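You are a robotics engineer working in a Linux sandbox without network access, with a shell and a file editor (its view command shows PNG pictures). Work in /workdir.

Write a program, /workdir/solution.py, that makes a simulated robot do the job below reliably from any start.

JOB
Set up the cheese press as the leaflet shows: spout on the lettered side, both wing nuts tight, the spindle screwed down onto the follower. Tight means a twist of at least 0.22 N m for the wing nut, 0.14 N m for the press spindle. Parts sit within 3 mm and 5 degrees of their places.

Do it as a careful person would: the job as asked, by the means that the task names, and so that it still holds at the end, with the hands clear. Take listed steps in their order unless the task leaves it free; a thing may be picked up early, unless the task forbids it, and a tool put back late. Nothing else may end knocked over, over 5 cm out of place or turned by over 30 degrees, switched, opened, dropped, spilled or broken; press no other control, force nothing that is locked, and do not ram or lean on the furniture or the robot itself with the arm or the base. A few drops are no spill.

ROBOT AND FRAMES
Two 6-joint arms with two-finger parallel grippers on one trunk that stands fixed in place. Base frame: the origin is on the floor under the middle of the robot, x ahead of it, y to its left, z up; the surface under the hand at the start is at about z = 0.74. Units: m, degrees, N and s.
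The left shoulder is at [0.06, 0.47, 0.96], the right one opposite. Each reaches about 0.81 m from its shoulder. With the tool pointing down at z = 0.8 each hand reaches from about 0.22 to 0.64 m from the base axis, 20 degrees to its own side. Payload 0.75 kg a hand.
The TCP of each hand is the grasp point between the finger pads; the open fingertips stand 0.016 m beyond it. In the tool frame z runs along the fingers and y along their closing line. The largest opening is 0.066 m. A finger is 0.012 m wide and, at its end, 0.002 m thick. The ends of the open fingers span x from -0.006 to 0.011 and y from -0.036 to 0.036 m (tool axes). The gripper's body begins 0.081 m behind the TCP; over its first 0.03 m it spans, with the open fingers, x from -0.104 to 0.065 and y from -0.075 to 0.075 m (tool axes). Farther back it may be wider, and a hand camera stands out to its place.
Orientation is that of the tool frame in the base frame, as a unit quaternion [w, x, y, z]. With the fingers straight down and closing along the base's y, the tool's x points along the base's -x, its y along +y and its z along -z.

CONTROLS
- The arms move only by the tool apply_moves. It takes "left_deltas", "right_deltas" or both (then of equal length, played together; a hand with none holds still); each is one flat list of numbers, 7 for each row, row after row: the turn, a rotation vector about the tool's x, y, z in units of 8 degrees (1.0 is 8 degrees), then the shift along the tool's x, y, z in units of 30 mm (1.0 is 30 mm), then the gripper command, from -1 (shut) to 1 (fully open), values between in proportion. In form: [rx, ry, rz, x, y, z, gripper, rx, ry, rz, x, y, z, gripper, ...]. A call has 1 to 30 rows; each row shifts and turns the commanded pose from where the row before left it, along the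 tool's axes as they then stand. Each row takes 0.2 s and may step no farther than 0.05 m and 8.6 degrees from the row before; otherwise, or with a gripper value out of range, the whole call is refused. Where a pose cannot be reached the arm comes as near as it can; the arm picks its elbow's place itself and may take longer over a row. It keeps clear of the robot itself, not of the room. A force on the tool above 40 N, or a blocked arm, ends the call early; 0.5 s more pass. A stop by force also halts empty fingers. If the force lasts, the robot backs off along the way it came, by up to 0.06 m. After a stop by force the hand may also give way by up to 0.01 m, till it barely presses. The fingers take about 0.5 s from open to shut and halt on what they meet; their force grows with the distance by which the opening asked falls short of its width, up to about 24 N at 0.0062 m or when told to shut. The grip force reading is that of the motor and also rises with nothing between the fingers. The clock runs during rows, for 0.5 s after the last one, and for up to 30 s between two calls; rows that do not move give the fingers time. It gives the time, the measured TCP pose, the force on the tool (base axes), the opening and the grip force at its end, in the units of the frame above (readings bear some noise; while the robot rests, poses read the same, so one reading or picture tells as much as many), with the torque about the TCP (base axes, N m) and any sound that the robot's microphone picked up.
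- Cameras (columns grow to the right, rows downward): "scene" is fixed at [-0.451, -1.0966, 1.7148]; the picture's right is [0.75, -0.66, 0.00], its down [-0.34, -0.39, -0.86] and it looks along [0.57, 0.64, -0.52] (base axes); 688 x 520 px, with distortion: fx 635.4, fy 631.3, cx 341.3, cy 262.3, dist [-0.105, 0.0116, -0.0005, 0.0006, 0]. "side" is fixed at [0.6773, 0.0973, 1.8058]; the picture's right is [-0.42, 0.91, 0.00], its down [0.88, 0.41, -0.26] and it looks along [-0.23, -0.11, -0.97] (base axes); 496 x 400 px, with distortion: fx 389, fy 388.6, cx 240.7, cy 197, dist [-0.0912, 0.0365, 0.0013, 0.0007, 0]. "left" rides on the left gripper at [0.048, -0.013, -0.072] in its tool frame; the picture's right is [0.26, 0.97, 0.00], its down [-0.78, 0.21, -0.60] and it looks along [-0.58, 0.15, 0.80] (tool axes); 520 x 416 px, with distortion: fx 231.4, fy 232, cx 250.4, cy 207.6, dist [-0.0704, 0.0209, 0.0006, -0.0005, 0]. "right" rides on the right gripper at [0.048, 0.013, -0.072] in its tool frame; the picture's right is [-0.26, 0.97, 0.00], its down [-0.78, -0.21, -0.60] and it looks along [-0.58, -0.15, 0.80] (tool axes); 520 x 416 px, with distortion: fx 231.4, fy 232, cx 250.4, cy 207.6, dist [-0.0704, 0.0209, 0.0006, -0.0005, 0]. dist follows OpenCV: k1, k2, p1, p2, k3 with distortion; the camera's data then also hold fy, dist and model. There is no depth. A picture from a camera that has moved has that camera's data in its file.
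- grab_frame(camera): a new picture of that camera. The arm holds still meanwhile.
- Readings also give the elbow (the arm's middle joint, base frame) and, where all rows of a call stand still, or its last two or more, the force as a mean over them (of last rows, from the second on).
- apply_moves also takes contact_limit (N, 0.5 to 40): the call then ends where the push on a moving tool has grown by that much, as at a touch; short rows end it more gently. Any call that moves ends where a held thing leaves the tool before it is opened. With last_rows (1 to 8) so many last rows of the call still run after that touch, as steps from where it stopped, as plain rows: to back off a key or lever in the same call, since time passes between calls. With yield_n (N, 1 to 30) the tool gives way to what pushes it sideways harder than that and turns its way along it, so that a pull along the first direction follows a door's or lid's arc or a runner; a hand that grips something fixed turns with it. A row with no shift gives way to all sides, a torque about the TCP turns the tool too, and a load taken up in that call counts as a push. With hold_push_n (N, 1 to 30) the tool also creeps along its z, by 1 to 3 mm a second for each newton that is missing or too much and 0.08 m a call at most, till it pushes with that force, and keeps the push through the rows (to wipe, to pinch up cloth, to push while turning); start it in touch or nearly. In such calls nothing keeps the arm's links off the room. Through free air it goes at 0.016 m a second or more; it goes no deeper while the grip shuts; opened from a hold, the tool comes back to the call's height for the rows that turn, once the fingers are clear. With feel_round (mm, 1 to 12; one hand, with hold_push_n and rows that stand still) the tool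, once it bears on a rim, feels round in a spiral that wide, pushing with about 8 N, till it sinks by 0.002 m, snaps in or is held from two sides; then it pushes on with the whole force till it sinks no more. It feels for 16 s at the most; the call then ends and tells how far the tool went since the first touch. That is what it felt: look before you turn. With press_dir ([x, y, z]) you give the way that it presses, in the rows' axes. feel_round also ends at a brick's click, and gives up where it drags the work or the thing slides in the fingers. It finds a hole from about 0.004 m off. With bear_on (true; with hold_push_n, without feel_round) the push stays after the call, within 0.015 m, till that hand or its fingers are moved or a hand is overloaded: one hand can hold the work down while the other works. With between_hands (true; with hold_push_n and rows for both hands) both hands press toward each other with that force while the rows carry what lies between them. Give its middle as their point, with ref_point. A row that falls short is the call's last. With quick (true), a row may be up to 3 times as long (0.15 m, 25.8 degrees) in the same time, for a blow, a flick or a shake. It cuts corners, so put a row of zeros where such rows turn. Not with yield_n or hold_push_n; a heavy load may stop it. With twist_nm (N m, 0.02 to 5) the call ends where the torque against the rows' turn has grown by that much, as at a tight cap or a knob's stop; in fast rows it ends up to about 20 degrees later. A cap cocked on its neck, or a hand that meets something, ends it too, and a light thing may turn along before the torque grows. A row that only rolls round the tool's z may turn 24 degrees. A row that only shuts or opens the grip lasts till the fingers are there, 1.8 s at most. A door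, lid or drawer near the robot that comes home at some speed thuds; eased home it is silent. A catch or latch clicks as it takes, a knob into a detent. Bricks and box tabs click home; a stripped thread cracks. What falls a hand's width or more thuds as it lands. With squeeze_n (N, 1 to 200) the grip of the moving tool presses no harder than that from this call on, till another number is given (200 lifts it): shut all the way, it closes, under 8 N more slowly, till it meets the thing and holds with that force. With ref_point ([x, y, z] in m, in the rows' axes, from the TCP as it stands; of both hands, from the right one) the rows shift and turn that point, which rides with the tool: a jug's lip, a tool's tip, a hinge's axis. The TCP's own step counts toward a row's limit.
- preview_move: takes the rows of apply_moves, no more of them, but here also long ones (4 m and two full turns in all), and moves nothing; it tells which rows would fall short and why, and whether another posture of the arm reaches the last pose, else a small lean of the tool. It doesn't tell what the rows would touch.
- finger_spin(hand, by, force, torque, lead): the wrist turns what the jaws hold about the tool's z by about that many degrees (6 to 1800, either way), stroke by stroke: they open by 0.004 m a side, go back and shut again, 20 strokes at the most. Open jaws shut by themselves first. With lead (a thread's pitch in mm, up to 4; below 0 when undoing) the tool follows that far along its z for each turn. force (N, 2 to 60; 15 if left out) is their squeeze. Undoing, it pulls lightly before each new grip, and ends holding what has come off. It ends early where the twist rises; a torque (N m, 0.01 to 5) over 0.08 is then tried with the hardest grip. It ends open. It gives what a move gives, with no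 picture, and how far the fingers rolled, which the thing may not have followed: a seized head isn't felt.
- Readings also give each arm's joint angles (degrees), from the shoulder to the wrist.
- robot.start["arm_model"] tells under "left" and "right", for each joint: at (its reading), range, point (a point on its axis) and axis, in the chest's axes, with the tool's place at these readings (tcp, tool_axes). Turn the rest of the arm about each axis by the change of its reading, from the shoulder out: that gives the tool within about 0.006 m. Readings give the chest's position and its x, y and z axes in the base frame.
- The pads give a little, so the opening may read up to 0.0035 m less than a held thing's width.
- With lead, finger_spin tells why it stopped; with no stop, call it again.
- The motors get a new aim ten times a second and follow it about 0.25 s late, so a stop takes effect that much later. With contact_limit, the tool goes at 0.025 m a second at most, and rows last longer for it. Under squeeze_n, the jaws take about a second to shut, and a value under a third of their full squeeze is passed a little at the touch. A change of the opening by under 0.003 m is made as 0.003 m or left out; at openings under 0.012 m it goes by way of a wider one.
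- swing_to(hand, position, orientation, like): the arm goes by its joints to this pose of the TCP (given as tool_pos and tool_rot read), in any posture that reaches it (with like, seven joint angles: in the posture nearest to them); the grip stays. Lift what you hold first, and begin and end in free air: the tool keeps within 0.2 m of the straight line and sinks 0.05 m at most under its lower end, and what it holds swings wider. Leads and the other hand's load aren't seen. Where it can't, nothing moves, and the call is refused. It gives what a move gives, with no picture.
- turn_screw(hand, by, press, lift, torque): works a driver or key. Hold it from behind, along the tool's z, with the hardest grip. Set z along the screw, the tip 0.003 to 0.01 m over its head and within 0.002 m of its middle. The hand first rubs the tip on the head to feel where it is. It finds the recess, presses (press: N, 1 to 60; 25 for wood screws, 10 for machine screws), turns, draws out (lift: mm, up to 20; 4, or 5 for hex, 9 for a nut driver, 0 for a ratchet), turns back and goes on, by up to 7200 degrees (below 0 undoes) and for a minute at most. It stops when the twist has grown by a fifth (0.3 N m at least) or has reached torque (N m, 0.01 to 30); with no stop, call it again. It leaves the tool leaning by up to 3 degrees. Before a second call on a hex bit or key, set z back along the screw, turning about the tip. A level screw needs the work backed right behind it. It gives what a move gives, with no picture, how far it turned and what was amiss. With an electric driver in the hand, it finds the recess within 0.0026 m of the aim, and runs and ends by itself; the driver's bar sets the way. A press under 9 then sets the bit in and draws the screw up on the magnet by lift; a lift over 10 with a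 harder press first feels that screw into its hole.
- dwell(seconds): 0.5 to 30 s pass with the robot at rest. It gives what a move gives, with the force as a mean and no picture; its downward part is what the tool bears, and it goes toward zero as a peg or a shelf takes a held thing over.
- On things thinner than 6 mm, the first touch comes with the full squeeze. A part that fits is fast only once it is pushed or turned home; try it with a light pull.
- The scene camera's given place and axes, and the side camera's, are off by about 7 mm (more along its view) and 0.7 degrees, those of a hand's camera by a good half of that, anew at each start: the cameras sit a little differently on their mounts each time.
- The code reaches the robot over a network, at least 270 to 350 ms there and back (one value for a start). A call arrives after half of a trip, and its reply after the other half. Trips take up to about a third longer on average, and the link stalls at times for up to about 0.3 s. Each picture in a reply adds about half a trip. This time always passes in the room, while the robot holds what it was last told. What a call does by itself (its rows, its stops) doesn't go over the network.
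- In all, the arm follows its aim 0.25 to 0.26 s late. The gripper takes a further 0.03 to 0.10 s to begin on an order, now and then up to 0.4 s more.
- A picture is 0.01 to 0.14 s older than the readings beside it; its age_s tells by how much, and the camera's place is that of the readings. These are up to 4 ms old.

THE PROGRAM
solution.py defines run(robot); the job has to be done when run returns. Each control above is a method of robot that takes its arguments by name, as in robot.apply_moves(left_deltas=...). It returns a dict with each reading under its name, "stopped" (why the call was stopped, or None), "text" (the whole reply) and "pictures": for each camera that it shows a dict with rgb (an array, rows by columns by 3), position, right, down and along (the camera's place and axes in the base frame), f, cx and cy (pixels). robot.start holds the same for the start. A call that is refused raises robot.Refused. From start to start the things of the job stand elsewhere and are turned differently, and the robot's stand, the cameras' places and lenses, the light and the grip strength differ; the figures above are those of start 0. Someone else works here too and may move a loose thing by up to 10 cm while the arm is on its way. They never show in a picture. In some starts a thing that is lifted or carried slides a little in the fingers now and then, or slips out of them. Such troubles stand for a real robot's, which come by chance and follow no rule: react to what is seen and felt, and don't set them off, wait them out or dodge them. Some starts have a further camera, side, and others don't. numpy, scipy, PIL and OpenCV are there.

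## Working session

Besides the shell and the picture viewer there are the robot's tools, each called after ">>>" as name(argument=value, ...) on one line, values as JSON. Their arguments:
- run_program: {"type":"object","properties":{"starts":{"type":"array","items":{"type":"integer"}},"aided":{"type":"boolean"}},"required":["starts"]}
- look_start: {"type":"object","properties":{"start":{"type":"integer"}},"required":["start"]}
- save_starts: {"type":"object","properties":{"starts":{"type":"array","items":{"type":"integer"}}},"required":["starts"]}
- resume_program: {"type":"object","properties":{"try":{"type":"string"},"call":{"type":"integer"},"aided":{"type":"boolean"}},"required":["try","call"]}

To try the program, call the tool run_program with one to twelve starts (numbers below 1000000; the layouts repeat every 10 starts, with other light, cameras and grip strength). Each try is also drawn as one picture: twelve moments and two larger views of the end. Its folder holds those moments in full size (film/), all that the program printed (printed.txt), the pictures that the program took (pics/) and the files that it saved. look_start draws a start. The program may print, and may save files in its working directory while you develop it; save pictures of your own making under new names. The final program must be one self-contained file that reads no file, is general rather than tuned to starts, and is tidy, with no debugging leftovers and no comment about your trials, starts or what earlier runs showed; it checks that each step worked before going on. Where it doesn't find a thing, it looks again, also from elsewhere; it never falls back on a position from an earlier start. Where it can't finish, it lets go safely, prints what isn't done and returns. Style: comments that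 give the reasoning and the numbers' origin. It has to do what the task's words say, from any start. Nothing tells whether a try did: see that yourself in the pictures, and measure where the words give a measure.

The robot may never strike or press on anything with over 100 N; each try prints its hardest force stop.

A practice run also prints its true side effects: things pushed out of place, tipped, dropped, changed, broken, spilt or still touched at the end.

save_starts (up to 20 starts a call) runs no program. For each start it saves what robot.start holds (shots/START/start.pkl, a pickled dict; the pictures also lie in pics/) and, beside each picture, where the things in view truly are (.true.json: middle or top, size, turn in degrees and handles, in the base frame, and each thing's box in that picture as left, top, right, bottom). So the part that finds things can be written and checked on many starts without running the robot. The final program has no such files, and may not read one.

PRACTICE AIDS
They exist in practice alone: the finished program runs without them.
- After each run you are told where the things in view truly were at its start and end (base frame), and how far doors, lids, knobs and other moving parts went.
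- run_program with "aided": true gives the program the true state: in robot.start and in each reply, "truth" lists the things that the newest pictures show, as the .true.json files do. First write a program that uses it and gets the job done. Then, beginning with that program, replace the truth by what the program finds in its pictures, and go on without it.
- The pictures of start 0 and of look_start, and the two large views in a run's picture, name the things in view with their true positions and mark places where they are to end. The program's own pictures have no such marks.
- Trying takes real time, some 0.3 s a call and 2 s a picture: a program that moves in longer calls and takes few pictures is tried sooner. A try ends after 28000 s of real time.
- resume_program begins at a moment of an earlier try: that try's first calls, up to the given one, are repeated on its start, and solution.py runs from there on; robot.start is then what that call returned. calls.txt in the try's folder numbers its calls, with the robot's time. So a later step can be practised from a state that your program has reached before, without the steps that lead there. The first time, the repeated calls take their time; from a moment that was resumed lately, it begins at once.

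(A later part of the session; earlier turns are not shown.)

```bash
cd /workdir; cat src/e_find.py src/f_scene.py
```

```text
# ---------------------------------------------------------- finding things

def grid(*axes):
    return np.array(list(itertools.product(*axes)))


def round_about(radius, *heights):
    return np.array([place(turn(Z, angle), np.array([radius, 0, z])) for z in heights for angle in range(0, 360, 40)])


# Colours are log(red / green), log(blue / green) and log(green), each less the table's, which takes out the light
# and the camera's cast: their measured mean and spread. Then points that show in that colour, the part of the edges
# that fits at the least when the pose is right, the ways in which the thing can lie (turns about x and about its own
# axis), and by how many degrees it may be off these. Large things come first, since they calibrate the arms.
Looks = namedtuple('Looks', 'colour spread core quality rests tumble', defaults=([(0, 0)], 0))
LOOKS = {
    'base': Looks((0.35, -0.1, 0.27), (0.06, 0.07, 0.25),
                  grid(np.linspace(-0.11, 0.11, 6), (-0.07, -0.02, 0.02, 0.07), [BASE_TOP]), 0.78),
    'board': Looks((0.36, -0.09, -0.25), (0.07, 0.08, 0.35),
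                   grid(np.linspace(-0.1, 0.1, 6), (-0.08, -0.02, 0.02, 0.08), [BOARD_TOP]), 0.68),
    'leaflet': Looks((0.29, 0.08, 0.55), (0.08, 0.1, 0.3),
                     np.array([(x, 0.506 * z, z) for x in np.linspace(-0.2, 0.2, 7) for z in (0.006, 0.085, 0.16)]), 0.6),
    'mold': Looks((0.22, 0.05, 0.22), (0.08, 0.12, 0.35), round_about(0.043, 0.01, 0.045, 0.08), 0.72),
    'tray': Looks((0.19, 0.15, 0.28), (0.06, 0.07, 0.3),
                  np.vstack([round_about(0.052, 0.01), round_about(0.03, 0.003),
                             grid(both(0.005), (-0.075, -0.088, -0.1), [0.008])]), 0.6),
    'crossbar': Looks((0.59, -0.25, -0.12), (0.08, 0.09, 0.3), grid(np.linspace(-0.11, 0.11, 8), both(0.011), [0.015]), 0.8),
    'follower': Looks((0.57, -0.19, -0.3), (0.08, 0.11, 0.3),
                      np.vstack([round_about(0.038, 0.006), round_about(0.013, 0.04)]), 0.72),
    'tube': Looks((0.27, 0, -0.4), (0.12, 0.15, 0.5), grid([0], [0], np.linspace(0.01, 0.115, 8)), 0.8),
    'washer': Looks((-0.22, 0.58, -0.3), (0.16, 0.18, 0.35), round_about(0.009, 0.003), 0.7),
    'nut': Looks((0.39, -0.85, -0.1), (0.13, 0.28, 0.6),
                 np.array([(sign * x, 0, z) for sign in SIGNS
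                           for x, z in ((0.004, 0.004), (0.004, 0.011), (0.012, 0.011), (0.018, 0.012), (0.018, 0.018))]),
                 0.68, [(0, 0), *itertools.product((90, 126), (-17, 0, 17))], 8),
    'spindle': Looks((0.2, 0.2, -1), (0.14, 0.14, 0.45), round_about(0.015, 0.064), 0.66, [(90, 0), (73, 0), (180, 0)], 2)}
PAIRS = 'tube', 'washer', 'nut'
# The middle of the part of the table that the arms reach, and its half widths.
FIELD = (0.53, -0.03), (0.36, 0.68)


@functools.lru_cache(None)
def template(shape, bearing, height):
    """48 of the edge points that show from this direction (in steps of 15 degrees), and a point beside each."""
    eye = shape.middle + place(turn(Z, 15 * bearing) @ turn(Y, -15 * height), 0.3 * X)
    points, ways = shape.outline(eye)
    seen = np.flatnonzero(~shape.hides(points, eye))
    some = seen[np.linspace(0, len(seen) - 1, 48).astype(int)]
    return np.array([points[some], points[some] + 1e-4 * ways[some]])


def placed(poses, points):
    """The points, or a set of points for each, under each of many poses."""
    return points @ poses[:, :3, :3].swapaxes(1, 2) + poses[:, None, :3, 3]


# A thing found: how convincing it is, the view, and its pose in the camera's frame.
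Sighting = namedtuple('Sighting', 'merit view local')


class Search:
    """Looks for one kind of thing in one picture: colours suggest poses, edges and colours together pick the best."""

    def __init__(self, view, kind, known, chance):
        self.view, self.kind, self.known, self.chance = view, kind, known, chance
        self.shape, self.looks = SHAPES[kind], LOOKS[kind]
        self.plates = [thing for thing in known if thing.name in PLATES and self.shape.radius < 0.07]
        self.likeness = np.exp(-(((view.colours() - self.looks.colour) / self.looks.spread) ** 2).sum(2) / 3)
        self.bordered = view.bordered(self.likeness, 0.3)

    def middles(self, poses):
        return placed(poses, self.shape.middle[None])[:, 0]

    def settled(self, poses):
        """The poses lowered onto the table, or onto the base, the board or a stand on it where they are over one."""
        floor = np.full(len(poses), TABLE)
        for plate in self.plates:
            over = place(inv(plate.pose), self.middles(poses))[:, :2]
            floor[(abs(over) < PLATES[plate.name][0]).all(1)] = TABLE + PLATES[plate.name][1]
            if (plate.name, self.kind) == ('board', 'washer'):
                floor[norm(over[:, None] - STANDS, axis=2).min(1) < 0.016] = TABLE + STAND_TOP
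        poses[:, 2, 3] = floor - ((poses[:, 2, :3] @ self.shape.skin[::3].T).min(1) if self.looks.tumble else 0)
        return poses

    def suggestions(self, count=4000):
        """Poses that put some point of the core on some pixel of the right colour, over the table."""
        pixels = grid(*[np.arange(1, size, 2) for size in self.view.size])
        weights = cv2.erode(self.likeness * ~self.view.covered, np.ones((2, 2)))[pixels[:, 1], pixels[:, 0]] ** 3
        spots = self.view.at_height(pixels, TABLE + self.shape.middle[2])
        weights = weights * (abs(spots[:, :2] - FIELD[0]) < FIELD[1]).all(1) + 1e-12
        pixels = pixels[self.chance.choice(len(pixels), count, p=weights / weights.sum())]
        rests = np.array(self.looks.rests)[self.chance.integers(len(self.looks.rests), size=count)]
        poses = np.tile(np.eye(4), (count, 1, 1))
        poses[:, :3, :3] = Rotation.from_euler('ZXZ', np.c_[self.chance.uniform(0, 360, count), rests], True).as_matrix()
        core = self.looks.core[self.chance.integers(len(self.looks.core), size=(count, 1))]
        for _ in range(3):
            points = placed(self.settled(poses), core)[:, 0]
            poses[:, :3, 3] += self.view.at_height(pixels, points[:, 2:]) - points
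        return self.settled(poses[(abs(poses[:, :2, 3] - FIELD[0]) < FIELD[1]).all(1)])

    def colour_scores(self, poses):
        index = self.view.index(self.view.project(placed(poses, self.looks.core)))
        return self.bordered[index[..., 1], index[..., 0]].mean(1) / 255

    def scores(self, poses, level=0):
        x, y, z = (np.einsum('nij,ni->nj', poses[:, :3, :3], self.view.eye - poses[:, :3, 3]) - self.shape.middle).T
        steps = (np.degrees([np.arctan2(y, x), np.arctan2(z, np.hypot(x, y))]) / 15).round().astype(int).T
        points = np.array([template(self.shape, *step) for step in steps.tolist()])
        pixels, beside = (self.view.project(placed(poses, points[:, k])) for k in (0, 1))
        return self.view.edge_scores(pixels, (beside - pixels)[..., ::-1] * [1, -1], level) + 0.7 * self.colour_scores(poses)

    def improved(self, poses):
        """Scatters copies round the best poses, ever more closely; returns the best score and pose."""
        pixel = norm(self.view.eye - poses[0, :3, 3]) / self.view.focal[0]
        for width, level in ((5, 2), (4, 2), (3, 1), (2, 1), (1.3, 0), (0.8, 0)):
            copies = poses[self.chance.integers(len(poses), size=200)]
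            middles = self.middles(copies)
            turns = self.chance.normal(size=(200, 3)) * [self.looks.tumble / 20, self.looks.tumble / 20, 1]
            turns *= min(0.3, width * pixel / self.shape.radius)
            copies[:, :3, :3] = Rotation.from_rotvec(turns).as_matrix() @ copies[:, :3, :3]
            copies[:, :3, 3] += middles - self.middles(copies) + self.chance.normal(0, 0.7 * width * pixel, (200, 3))
            poses = np.vstack([poses, self.settled(copies)])
            scores = self.scores(poses, level)
            poses = poses[np.argsort(-scores)[:8]]
        return scores.max(), poses[0]

    def vacant(self, pose, least):
        middle = place(pose, self.shape.middle)
        return all(norm(middle - place(thing.pose, thing.shape.middle)) > 0.016
                   and clearance(self.shape, pose, thing.shape, thing.pose, 0) > least
                   for thing in self.known if thing not in self.plates)

    def candidates(self):
        """The best poses from a few different places and turns, best first."""
        poses, results = self.suggestions(), []
        colours = self.colour_scores(poses)
        poses = poses[np.argsort(-colours)[:min(1500, (colours > 0.35).sum())]]
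        poses = poses[np.argsort(-self.scores(poses, 2))] if len(poses) else poses
        while len(poses) and len(results) < 5:
            apart = norm(placed(poses, self.looks.core) - place(poses[0], self.looks.core), axis=2).mean(1) / self.shape.radius
            away = norm(self.middles(poses) - self.middles(poses[:1]), axis=1) / self.shape.radius
            if self.vacant(poses[0], -0.012):
                results.append(self.improved(poses[apart < 0.3][:8]))
                poses = poses[(apart > 0.3) & ((away > 0.5) | (len(results) < 3))]
            else:
                poses = poses[away > 0.3]
        return [pose for _, pose in sorted(results, key=lambda result: -result[0]) if self.vacant(pose, -0.006)]

    def sightings(self, slack):
        """The candidates whose edges truly fit, given so much slack; whole, near and clear ones count most."""
        found, blockers = [], [(thing.shape, thing.pose) for thing in self.known]
        for pose in self.candidates()[:3]:
            eye = place(inv(pose), self.view.eye)
            if norm(eye) < 0.48 + self.shape.radius:
                fit = self.view.fit(self.shape, pose, np.diag(slack ** 2), blockers)
                pose = nudged(pose, fit.twist)
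                shown = fit.points / np.sum(~self.shape.hides(self.shape.outline(eye)[0], eye))
                if fit.quality > self.looks.quality and shown > 0.45:
                    merit = fit.quality + self.scores(pose[None])[0] + 0.3 * shown - norm(eye)
                    found.append(Sighting(merit, self.view, inv(self.view.camera.pose) @ pose))
        return found


# ---------------------------------------------------------------- planning

def strain(side, tool):
    """Near 0 for a pose that the arm takes with ease, 1 at a joint's limit, infinite beyond."""
    angles = joint_angles(side, tool)
    margins = -1 if angles is None else np.minimum(angles - JOINT_LOW, JOINT_HIGH - angles)
    return np.exp(-margins / 15).sum() if np.min(margins) > 3 else np.inf


def cheapest(options):
    """Of (rough cost, function for the rest of the cost, result), the result that costs least, or None."""
    least, best = np.inf, None
    for rough, rest, result in sorted(options, key=lambda option: option[0]):
        if rough >= least:
            break
        cost = rough + rest()
        if cost < least:
            least, best = cost, result
    return best


def raised(pose, height):
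    return shift(0, 0, height) @ pose


def rest_angles(side):
    """Drawn in and high, beside the work."""
    return joint_angles(side, shift(SHOULDER[side] + [0.24, 0, 0.1]) @ pointing(0, 0))


class Planner:
    """Knows what stands where, and finds free poses and ways for the hands."""

    def __init__(self, robot):
        self.robot, self.belief, self.things = robot, Filter(), []
        self.hands = self.left, self.right = [Hand(robot, self.belief, side) for side in ('left', 'right')]
        self.chance = np.random.default_rng(0)

    def other(self, hand):
        return self.right if hand is self.left else self.left

    def obstacles(self, hand, ignore=(), other_hand=True):
        other = self.other(hand)
        return ([(thing.shape, thing.pose) for thing in self.things if thing is not hand.held and thing not in ignore]
                + [(ROOM, np.eye(4))] + [(GRIPPER, other.pose), (fingers_shape(round(other.gap, 3)), other.pose)] * other_hand)

    def room_at(self, hand, angles, obstacles, gap=None, load=None, table=True):
        """The least clearance of gripper, forearm, fingers and load (a shape and its pose in the tool frame).

        The gripper's size is known less well than the fingers' is, so 8 mm are taken off its clearance."""
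        _, pivots, tool = chain(hand.side, angles + hand.parent.terms @ hand.parent.errors)
        parts = [(GRIPPER, tool, 0.008), (fingers_shape(round(hand.gap if gap is None else gap, 3)), tool, 0)]
        if load:
            parts.append((load[0], tool @ load[1], 0))
        forearm = np.linspace(pivots[2], pivots[3], 12)
        least = min(place(pose, shape.skin)[:, 2].min() - TABLE for shape, pose, _ in parts[:3 if table else 1])
        for other, other_pose in obstacles:
            least = min(least, other.distance(place(inv(other_pose), forearm)) - 0.045,
                        *[clearance(shape, pose, other, other_pose) - doubt for shape, pose, doubt in parts])
        return least

    def way_to(self, hand, goal):
        """A free way in joint space: straight if it can be, else by one or two points that lie higher."""
        obstacles, start = self.obstacles(hand), hand.angles
        load = hand.held and (hand.held.shape, hand.held.local)
        room = functools.partial(self.room_at, hand, obstacles=obstacles, load=load)
        ends = [(chain(hand.side, angles)[2][:3, 3], room(angles)) for angles in (start, goal)]

        def free(angles):
            # 2 cm cover what the arm cuts off its corners; near the ends there is only what the ends have.
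            here = chain(hand.side, angles)[2][:3, 3]
            return room(angles) > min(0.02, *[0.7 * least - 0.002 + 0.1 * norm(here - point) for point, least in ends])

        def higher(angles, height):
            tool = shift(0, 0, height) @ chain(hand.side, angles)[2]
            for inwards in np.arange(0, 0.3, 0.02):
                result = hand.aim(shift(inwards * (SHOULDER[hand.side] - tool[:3, 3]) * [1, 1, 0]) @ tool)
                if result is not None:
                    return result
            return angles

        plain = [[], *[[higher((start + goal) / 2, h)] for h in (0.05, 0.12)],
                 *[[higher(start, a), higher(goal, b)] for a, b in itertools.product((0.04, 0.1, 0.2), repeat=2)]]
        chancy = ([np.clip(higher(end, self.chance.uniform(0, 0.25)) + self.chance.normal(0, [12, 10, 12, 10, 10, 20]),
                           JOINT_LOW, JOINT_HIGH) for end in (start, goal)] for _ in range(150))
        for stops in itertools.chain(plain, chancy):
            path = subdivided([start, *stops, goal], hand.side)
            if all(map(free, stops + path[2::3] + path[1::3] + path[::3])):
                return path
        return None

    def travel(self, hand, goal):
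        """Goes to a pose, or to motor angles, round whatever stands between."""
        angles = hand.aim(goal) if goal.ndim == 2 else goal
        path = None if angles is None else self.way_to(hand, angles)
        if path is None:
            raise Trouble(f'no free way for the {hand.side} hand')
        # Shorter first and last steps, so that neither the arm nor its load is jerked.
        path = [(2 * hand.angles + path[0]) / 3, *path[:-1], (2 * path[-1] + [hand.angles, *path][-2]) / 3, path[-1]]
        stopped = hand.follow(path)
        if stopped:
            raise Trouble(f'the {hand.side} hand was stopped on its way: {stopped}')
```

```bash
cd /workdir; cat src/f_sight.py src/g_skills.py src/h_drag.py src/i_parts.py
```

```text
# ------------------------------------------------------------------ looking

# How far a thing may have been nudged on its support, or have slid between the pads.
NUDGED, SLID = spread([4, 4, 0.3], [0.2, 0.2, 4]), spread([4, 0.5, 4], [1.5, 7, 2])
# Tool poses (x, y, z, azimuth, lean, roll) from which the left camera sees its side of the table. They are higher
# than all parts. The right arm takes them mirrored.
SURVEY = ((0.27, 0.36, 1.04, 0, 0, 0), (0.28, 0.1, 1.04, 0, 0, 0), (0.43, 0.06, 1.04, -20, 15, 20),
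          (0.46, 0.3, 1.02, 0, 10, 0), (0.64, 0.3, 1.02, -20, 20, 50), (0.55, 0.48, 1.0, -80, 20, 0),
          (0.38, 0.42, 1.0, -60, 25, 0))
# The middle of what the fingers leave free of a picture, as a direction in the tool frame.
SIGHT = place(turn(Y, -15), Z)
HALF_TURN = turn(Z, 180)


def resting_slack(kind, mm=3, degrees=4):
    """What is unknown of a thing that has been laid on its support in one of its ways."""
    tumble = LOOKS[kind].tumble
    return spread([mm, mm, 0.4 + tumble / 3], [0.15 + tumble, 0.15 + tumble, degrees])


class Finder(Planner):
    """Finds the things and keeps their poses up to date."""

    def named(self, name):
        return [thing for thing in self.things if thing.name == name]

    @property
    def base(self):
        return self.named('base')[0]

    def attach(self, thing, parent, deviations, pose=None):
        """From now on the thing moves with the parent (None: it stands in the room)."""
        pose = thing.pose if pose is None else pose
        thing.parent, thing.local = parent, inv(parent.pose) @ pose if parent else pose
        self.belief.put(thing, deviations)

    def blockers(self, thing):
        return [(other.shape, other.pose) for other in self.things if other is not thing]

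    def look(self, hand, *doubtful, view=None):
        """Takes a picture and measures all known things in it. The view tells how well each of them fitted.

        The doubtful ones may have been nudged or have slid in the fingers."""
        view = view or hand.picture()
        for thing in sorted(self.things, key=lambda thing: (thing in doubtful, -thing.shape.radius)):
            if thing.name != 'leaflet':
                self.measure(view, thing, thing in doubtful)
        return view

    def measure(self, view, thing, doubtful=False):
        if norm(view.eye - thing.pose[:3, 3]) > 0.3 + 3 * thing.shape.radius:
            return
        covariance = self.belief.relative(thing, view.camera)[1]
        fit = view.fit(thing.shape, thing.pose, covariance, self.blockers(thing))
        if doubtful and fit.points > 20 and fit.quality < 0.8:
            slack = SLID if isinstance(thing.parent, Hand) else NUDGED
            effect = thing.effect(thing.pose[:3, 3]) * slack
            wide = view.fit(thing.shape, thing.pose, covariance + effect @ effect.T, self.blockers(thing))
            if wide.quality > max(0.65, fit.quality + 0.12):
                self.belief.fade(thing, 1, slack)
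                fit = wide
        if fit.points > 20:
            view.fits[thing] = fit.quality
            if fit.quality > 0.58:
                self.belief.learn(thing, view.camera, fit)

    def sightings(self, view, kind, thing=None):
        """Searches the view for that kind, wherever no known thing but the one that is sought stands."""
        known = [other for other in self.things if other is not thing and other.parent is not thing or not thing]
        # The arm's own errors tilt and lift the table in the picture.
        arm = self.belief.effect(view.camera, view.eye)
        tilt = np.sqrt(np.diag(arm @ self.belief.covariance @ arm.T)) * [0, 0, 1, 1, 1, 0]
        slack = np.hypot(resting_slack(kind), tilt + 0.15 * tilt[3] * np.array([1, 1, 1, 0, 0, 0]))
        return Search(view, kind, known, self.chance).sightings(slack)

    def adopt(self, thing, sighting, anew=True):
        """Takes the sighting for the thing: as its new place, or as one more measurement of the old one."""
        view, pose = sighting.view, sighting.view.camera.pose @ sighting.local
        if thing.name == 'base' and thing in self.things and pose[:3, 0] @ thing.pose[:3, 0] < 0:
            pose = pose @ HALF_TURN
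        if anew:
            level = pose if LOOKS[thing.name].tumble else shift(pose[:3, 3]) @ turn(Z, heading(pose[:3, 0]))
            search = Search(view, thing.name, [other for other in self.things if other is not thing], self.chance)
            self.attach(thing, None, resting_slack(thing.name, 30, 20), search.settled(level[None].copy())[0])
        fit = view.fit(thing.shape, pose, np.diag(spread(2, 1) ** 2), self.blockers(thing))
        if thing.name != 'leaflet':
            offset = twist_between(thing.pose, pose)
            self.belief.learn(thing, view.camera, fit._replace(pull=fit.pull + fit.information @ offset))
        thing.lost = False

    def recalled(self, views):
        """Yields older views, each with its arm reckoned to be where it then was."""
        now = [hand.angles for hand in self.hands]
        for view in views:
            view.hand.moved_to(view.angles)
            yield view
        for hand, angles in zip(self.hands, now):
            hand.moved_to(angles)

    def tour(self, hand, scatter=0):
        """Yields views from the survey poses, which are scattered by so much for a second look."""
        sign = 1 if hand is self.left else -1
        self.withdraw(self.other(hand))
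        for pose in SURVEY:
            x, y, z, azimuth, lean, roll = pose + scatter * self.chance.normal(0, [0.04, 0.05, 0, 25, 6, 25])
            angles = hand.aim(shift(x, sign * y, z + 0.03 * scatter) @ pointing(sign * azimuth, lean, sign * roll))
            if angles is not None and self.way_to(hand, angles):
                self.travel(hand, angles)
                yield hand.picture()

    def survey(self):
        """Finds all things. The base, seen from everywhere, first tells how far off each arm's joints read."""
        for scatter in (0, 1, 1, 1):
            views = [view for hand in (self.right, self.left) for view in self.tour(hand, scatter)]
            for kind in LOOKS:
                for _ in range(self.missing(kind) * (kind == 'base' or bool(self.things))):
                    self.discover(kind, views)
            for view in self.recalled(views):
                self.look(view.hand, view=view)
            missing = [kind for kind in LOOKS if self.missing(kind)]
            if not missing or missing == ['leaflet']:
                return
        raise Trouble('did not find: ' + ', '.join(missing))

    def missing(self, kind):
        return 1 + (kind in PAIRS) - len(self.named(kind))

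    def discover(self, kind, views):
        found = [max(seen, key=lambda sighting: sighting.merit)
                 for view in self.recalled(views) if (seen := self.sightings(view, kind))]
        found.sort(key=lambda sighting: -sighting.merit)
        thing = Thing(kind, SHAPES[kind])
        for sighting, view in zip(found, self.recalled([sighting.view for sighting in found]), strict=True):
            if thing not in self.things:
                self.adopt(thing, sighting)
                self.things.append(thing)
            elif kind == 'base' and norm((view.camera.pose @ sighting.local - thing.pose)[:3, 3]) < 0.08:
                self.adopt(thing, sighting, anew=False)

    def vantage(self, hand, point, distance, side=Z, avoid=()):
        """Motor angles with which the camera sees the point from about that side, but from none to avoid; or None."""
        obstacles = self.obstacles(hand)

        def hindrance(angles, eye):
            around = point + (eye - point) * 0.1 + 0.012 * np.array([X, -X, Y, -Y, Z])
            hidden = np.any([shape.hides(place(inv(pose), around), place(inv(pose), eye))
                             for shape, pose in obstacles if shape.distance(place(inv(pose), point[None])) > 0.003], 0)
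            return 3 * hidden.mean() if self.room_at(hand, angles, obstacles) > 0.02 else np.inf

        options = []
        for azimuth, lean, roll, far in itertools.product(range(0, 360, 30), range(0, 76, 15), (0, -60, 60, 180), (1, 1.3)):
            tool = pointing(azimuth, lean, roll)
            back = -place(tool, SIGHT)
            eye = point + far * distance * back
            tool[:3, 3] = eye - place(tool, hand.camera.local[:3, 3])
            if strain(hand.side, tool) < np.inf and (angles := hand.aim(tool)) is not None:
                cost = 0.5 * strain(hand.side, tool) + far + angle_between(back, side) / 40 + abs(angles - hand.angles).max() / 300
                cost += 2 * any(angle_between(back, old - point) < 25 for old in avoid)
                options.append((cost, functools.partial(hindrance, angles, eye), angles))
        return cheapest(options)

    def look_at(self, hand, thing, point=None, distance=None, side=Z, avoid=()):
        point = place(thing.pose, thing.shape.middle) if point is None else point
        angles = self.vantage(hand, point, distance or 0.14 + thing.shape.radius, side, avoid)
        if angles is None:
            raise Trouble(f'the {hand.side} camera gets no view of the {thing.name}')
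        self.travel(hand, angles)
        return self.look(hand, thing)

    def find(self, hand, thing):
        """Finds a thing that may have been moved or dropped: first where it was, then all over the table."""
        def views():
            eyes = []
            for distance in (0.16, 0.28, 0.25):
                with contextlib.suppress(Trouble):
                    yield self.look_at(hand, thing, distance=distance + thing.shape.radius, avoid=eyes)
                    eyes.append(hand.camera.pose[:3, 3])
            for each, scatter in itertools.product((hand, self.other(hand)), (0, 1)):
                for view in self.tour(each, scatter):
                    yield self.look(each, view=view)

        for view in views():
            found = self.sightings(view, thing.name, thing)
            if found:
                return self.adopt(thing, max(found, key=lambda sighting: sighting.merit))
        raise Trouble(f'the {thing.name} is nowhere to be seen')

    def lettering(self, view, pose):
        """How much more restless the base's side towards -y is where the lettering would be than on its other half."""
        patches = place(pose, grid(SIGNS, np.arange(0.036, 0.112, 0.001), [-BASE_HALF[1]], np.arange(0.014, 0.027, 0.002))
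                        @ np.eye(4)[:, 1:] * 1)
        return patches

    def withdraw(self, hand):
        if abs(hand.angles - rest_angles(hand.side)).max() > 5:
            self.travel(hand, rest_angles(hand.side))


# ------------------------------------------------------------------ skills

# A tool pose in the thing's frame, the gap that holding it reads as, the gap to come and go with, and a price.
Grasp = namedtuple('Grasp', 'local width opening price')
HOVER = 0.04


def by_pose(function):
    """Remembers the results for poses, which come up many times where a thing is round."""
    results = {}

    def remembered(pose, *rest):
        key = (pose.round(4) + 0.0).tobytes(), *rest
        if key not in results:
            results[key] = function(pose, *rest)
        return results[key]
    return remembered


class Worker(Finder):
    """Takes hold of things and sets them down."""

    def choose(self, hand, thing, grasps, targets, rise=HOVER):
        """The grasp and the target pose with which arm and fingers have most room at both ends, or None."""
        others = self.obstacles(hand, ignore=[thing])

        @by_pose
        def effort(tool, height):
            return (strain(hand.side, tool) + strain(hand.side, raised(tool, height))) / 2

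        @by_pose
        def crowding(tool, gap, height):
            room = min(self.room_at(hand, hand.aim(raised(tool, h)), others, gap) + 0.05 * h
                       for h in (0, height / 2, height) if hand.aim(raised(tool, h)) is not None)
            return 2 * np.exp(-room / 0.004) if room > 0.0005 else np.inf

        options = []
        for grasp in grasps:
            start = thing.pose @ grasp.local
            if effort(start, HOVER) < np.inf:
                for target in targets:
                    end = target @ grasp.local
                    options.append((grasp.price + effort(start, HOVER) + effort(end, rise),
                                    lambda start=start, end=end, gap=grasp.opening:
                                    crowding(start, gap, HOVER) + crowding(end, gap, rise), (grasp, target)))
        return cheapest(options)

    def reach(self, hand, thing, grasp):
        """Brings the open fingers round the thing, measuring it on the way."""
        self.travel(hand, raised(thing.pose @ grasp.local, HOVER))
        hand.grip(grasp.opening)
        self.look(hand, thing)
        hand.settle(raised(thing.pose @ grasp.local, HOVER / 2), 0.002)
        self.look(hand, thing)
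        hand.settle(thing.pose @ grasp.local, 0.0015, tries=3)

    def take(self, hand, thing, grasp):
        self.reach(hand, thing, grasp)
        hand.grip(0)
        if abs(hand.gap - grasp.width) > 0.003:
            raise Trouble(f'the fingers closed to {hand.gap * 1000:.1f} mm on the {thing.name}')
        # The pads centre the thing and square it up; only along their faces may it lie off.
        local = inv(grasp.local)
        local[[0, 2], 3] = (inv(hand.pose) @ thing.pose)[[0, 2], 3]
        self.attach(thing, hand, spread([1.5, 0.5, 1.5], [1.5, 3, 2]), hand.pose @ local)
        hand.held = thing

    def release(self, hand, opening, parent=None, rise=HOVER):
        thing, hand.held = hand.held, None
        self.attach(thing, parent, spread(1.5, [1, 1, 1.5]))
        hand.grip(opening)
        hand.move(raised(hand.pose, rise))


# ------------------------------------------------------- bringing the base near

# Pulled by one rod, the base trails like a cart whose axle lies this far behind that rod (measured).
TRAIL = 0.209
# How far from its shoulder an upright tool gets with ease at the height of the nuts. The filled mold is the
# heaviest part; much beyond the second distance the shoulder cannot lift it.
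UPRIGHT_REACH, LADEN_REACH = 0.51, 0.55


def ground_points(things):
    """The things' outlines on the table, on a 1.5 cm grid."""
    return np.unique((np.vstack([place(t.pose, t.shape.skin)[:, :2] for t in things]) / 0.015).round(), axis=0) * 0.015


def base_room(rods, points, platform=True):
    """For pairs of rod places (n, 2, 2), the base's distance from the points and the robot's platform."""
    middle, along = rods.mean(1), (rods[:, 1] - rods[:, 0]) / (2 * ROD_X)
    across = along[:, ::-1] * [-1, 1]
    out = [np.maximum(abs(way @ points.T - (way * middle).sum(1)[:, None]) - half, 0)
           for way, half in zip((along, across), BASE_HALF)]
    rear = middle[:, 0] - np.maximum(BASE_HALF[0] * abs(along[:, 0]) + BASE_HALF[1] * abs(across[:, 0]),
                                     SPOUT_LENGTH * across[:, 0] + 0.014 * abs(along[:, 0]))
    return np.minimum(np.hypot(*out).min(1), rear - PLATFORM_EDGE if platform else np.inf)


def too_far_from_right(rods):
    """The right hand works on both rods."""
    return np.maximum(norm(rods - SHOULDER['right'][:2], axis=2).max(1) - UPRIGHT_REACH, 0)


def too_far_from_left(rods):
    """The left hand works on the base's middle. What is gained for the right hand now saves pulls later."""
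    return np.maximum(norm(rods.mean(1) - SHOULDER['left'][:2], axis=1) - LADEN_REACH, 0) + 0.2 * too_far_from_right(rods)


def dragged(rods, pulled, steps):
    """The rods' places after each of the steps (n, 2), by which the rod with that index (n) is pulled."""
    every = np.arange(len(rods))
    hitch = rods[every, pulled]
    axle = hitch + (rods[every, 1 - pulled] - hitch) * TRAIL / (2 * ROD_X)
    for step in steps:
        hitch = hitch + step
        back = (axle - hitch) / norm(axle - hitch, axis=1, keepdims=True)
        axle, rods = hitch + TRAIL * back, rods.copy()
        rods[every, pulled], rods[every, 1 - pulled] = hitch, hitch + 2 * ROD_X * back
        yield rods


def can_pull(rods, pulled, laden):
    """For each shoulder, whether a leaning tool gets at the rod; it cannot lean over the mold."""
    hitch = rods[np.arange(len(rods)), pulled]
    arms = hitch - np.array([shoulder[None, :2] for shoulder in SHOULDER.values()])
    reach = norm(arms, axis=2)
    behind = (arms * (hitch - rods.mean(1))).sum(2) / (reach * ROD_X)
    return (reach > 0.25) & (reach < 0.69) & ((behind < 0.6) | (not laden))


def plan_drags(start, points, too_far, laden, possible):
    """A beam search for a few straight pulls: a list of (rod index, the places that both rods pass).

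    The costly test whether a hand can make the pull is put to the first one only."""
    def misfit(rods):
        return too_far(rods) + 0.5 * np.maximum(0.03 - base_room(rods, points), 0) + (base_room(rods, points) < 0.008)

    moves = np.array([(k, length * np.cos(a), length * np.sin(a)) for k in (0, 1)
                      for a in np.arange(24) * np.pi / 12 for length in (0.02, 0.04, 0.07, 0.1, 0.14, 0.19, 0.25)])
    grid = np.mgrid[0.27:0.52:0.012, -0.22:0.15:0.02, 0:2 * np.pi:np.pi / 12].reshape(3, -1).T
    goals = grid[:, None, :2] + np.c_[np.cos(grid[:, 2]), np.sin(grid[:, 2])][:, None] * [[-ROD_X], [ROD_X]]
    misfits = misfit(goals)
    goals = cKDTree(goals[misfits < misfits.min() + 0.004].reshape(-1, 4))
    beam, plans, found = start[None], [[]], [(misfit(start[None])[0], [])]
    for count in range(1, 7):
        # Each further pull has to gain 6 mm.
        if min(score for score, _ in found) < misfits.min() + 0.006 * count:
            break
        parent, move = np.repeat(np.arange(len(beam)), len(moves)), np.tile(moves, (len(beam), 1))
        pulled = move[:, 0].astype(int)
        # Pushing would jack-knife.
        keep = ((beam[parent, pulled] - beam[parent, 1 - pulled]) * move[:, 1:]).sum(1) > -0.7 * ROD_X * norm(move[:, 1:], axis=1)
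        parent, move, pulled = parent[keep], move[keep], pulled[keep]
        ways = np.array(list(dragged(beam[parent], pulled, [move[:, 1:] / 10] * 10)))
        needed = np.minimum(0.016, base_room(beam, points)[parent] - 0.002)
        free = np.flatnonzero(np.all([base_room(rods, points) > needed for rods in ways[1::2]], 0)
                              & (can_pull(beam[parent], pulled, laden) & can_pull(ways[-1], pulled, laden)).any(0))
        order = free[np.argsort(goals.query(ways[-1, free].reshape(-1, 4))[0])]
        order = order[np.sort(np.unique((ways[-1, order] / 0.025).round(), axis=0, return_index=True)[1])][:120]
        if not len(order):
            break
        beam, plans = ways[-1, order], [plans[parent[k]] + [(pulled[k], ways[:, k])] for k in order]
        found += zip(misfit(beam) + 0.006 * count, plans)
    tested = set()
    for _, plan in sorted(found, key=lambda scored: scored[0]):
        if not plan or plan[0][1].tobytes() not in tested and possible(*plan[0]):
            return plan
        tested.add(plan[0][1].tobytes())
# ------------------------------------------------------------ grasps of the parts

AZIMUTHS = range(0, 360, 15)
YAWS = [turn(Z, azimuth) for azimuth in AZIMUTHS]


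def wall_grasps(radius, rim, depth, bearings, opening):
    """Pinches of a round wall. The tool leans along the wall, so that both pads lie flat on it."""
    return [Grasp(turn(Z, bearing) @ shift(radius, 0, rim - depth) @ pointing(side, lean, roll) @ shift(-PAD_X, 0, 0),
                  0.002, opening, (lean / 45) ** 2 + roll / 600)
            for bearing in bearings for side in (-90, 90) for lean in range(0, 50, 8) for roll in (0, 180)]


def round_grasps(heights, leans, width, opening):
    return [Grasp(shift(0, 0, height) @ pointing(azimuth, lean, roll) @ shift(-PAD_X, 0, 0), width, opening,
                  (lean / 90) ** 2 + roll / 600)
            for height in heights for azimuth in AZIMUTHS for lean in leans for roll in (0, 180)]


# The tray's spout leaves it at a bearing of -90 degrees.
TRAY_GRASPS = wall_grasps(0.0604, 0.0198, -0.001, range(-60, 241, 15), 0.02)
MOLD_GRASPS = wall_grasps(0.0464, 0.085, 0.004, AZIMUTHS, 0.02)
FOLLOWER_GRASPS = round_grasps([0.036], range(0, 64, 8), 0.035, 0.052)
TUBE_GRASPS = round_grasps([0.06], range(24, 70, 8), 0.019, 0.04)
CROSSBAR_GRASPS = [Grasp(shift(0, 0, 0.02) @ pointing(azimuth, lean) @ shift(-PAD_X, 0, 0), 0.033, 0.052, (lean / 40) ** 2)
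                   for azimuth in (0, 180) for lean in range(-24, 25, 8)]
```

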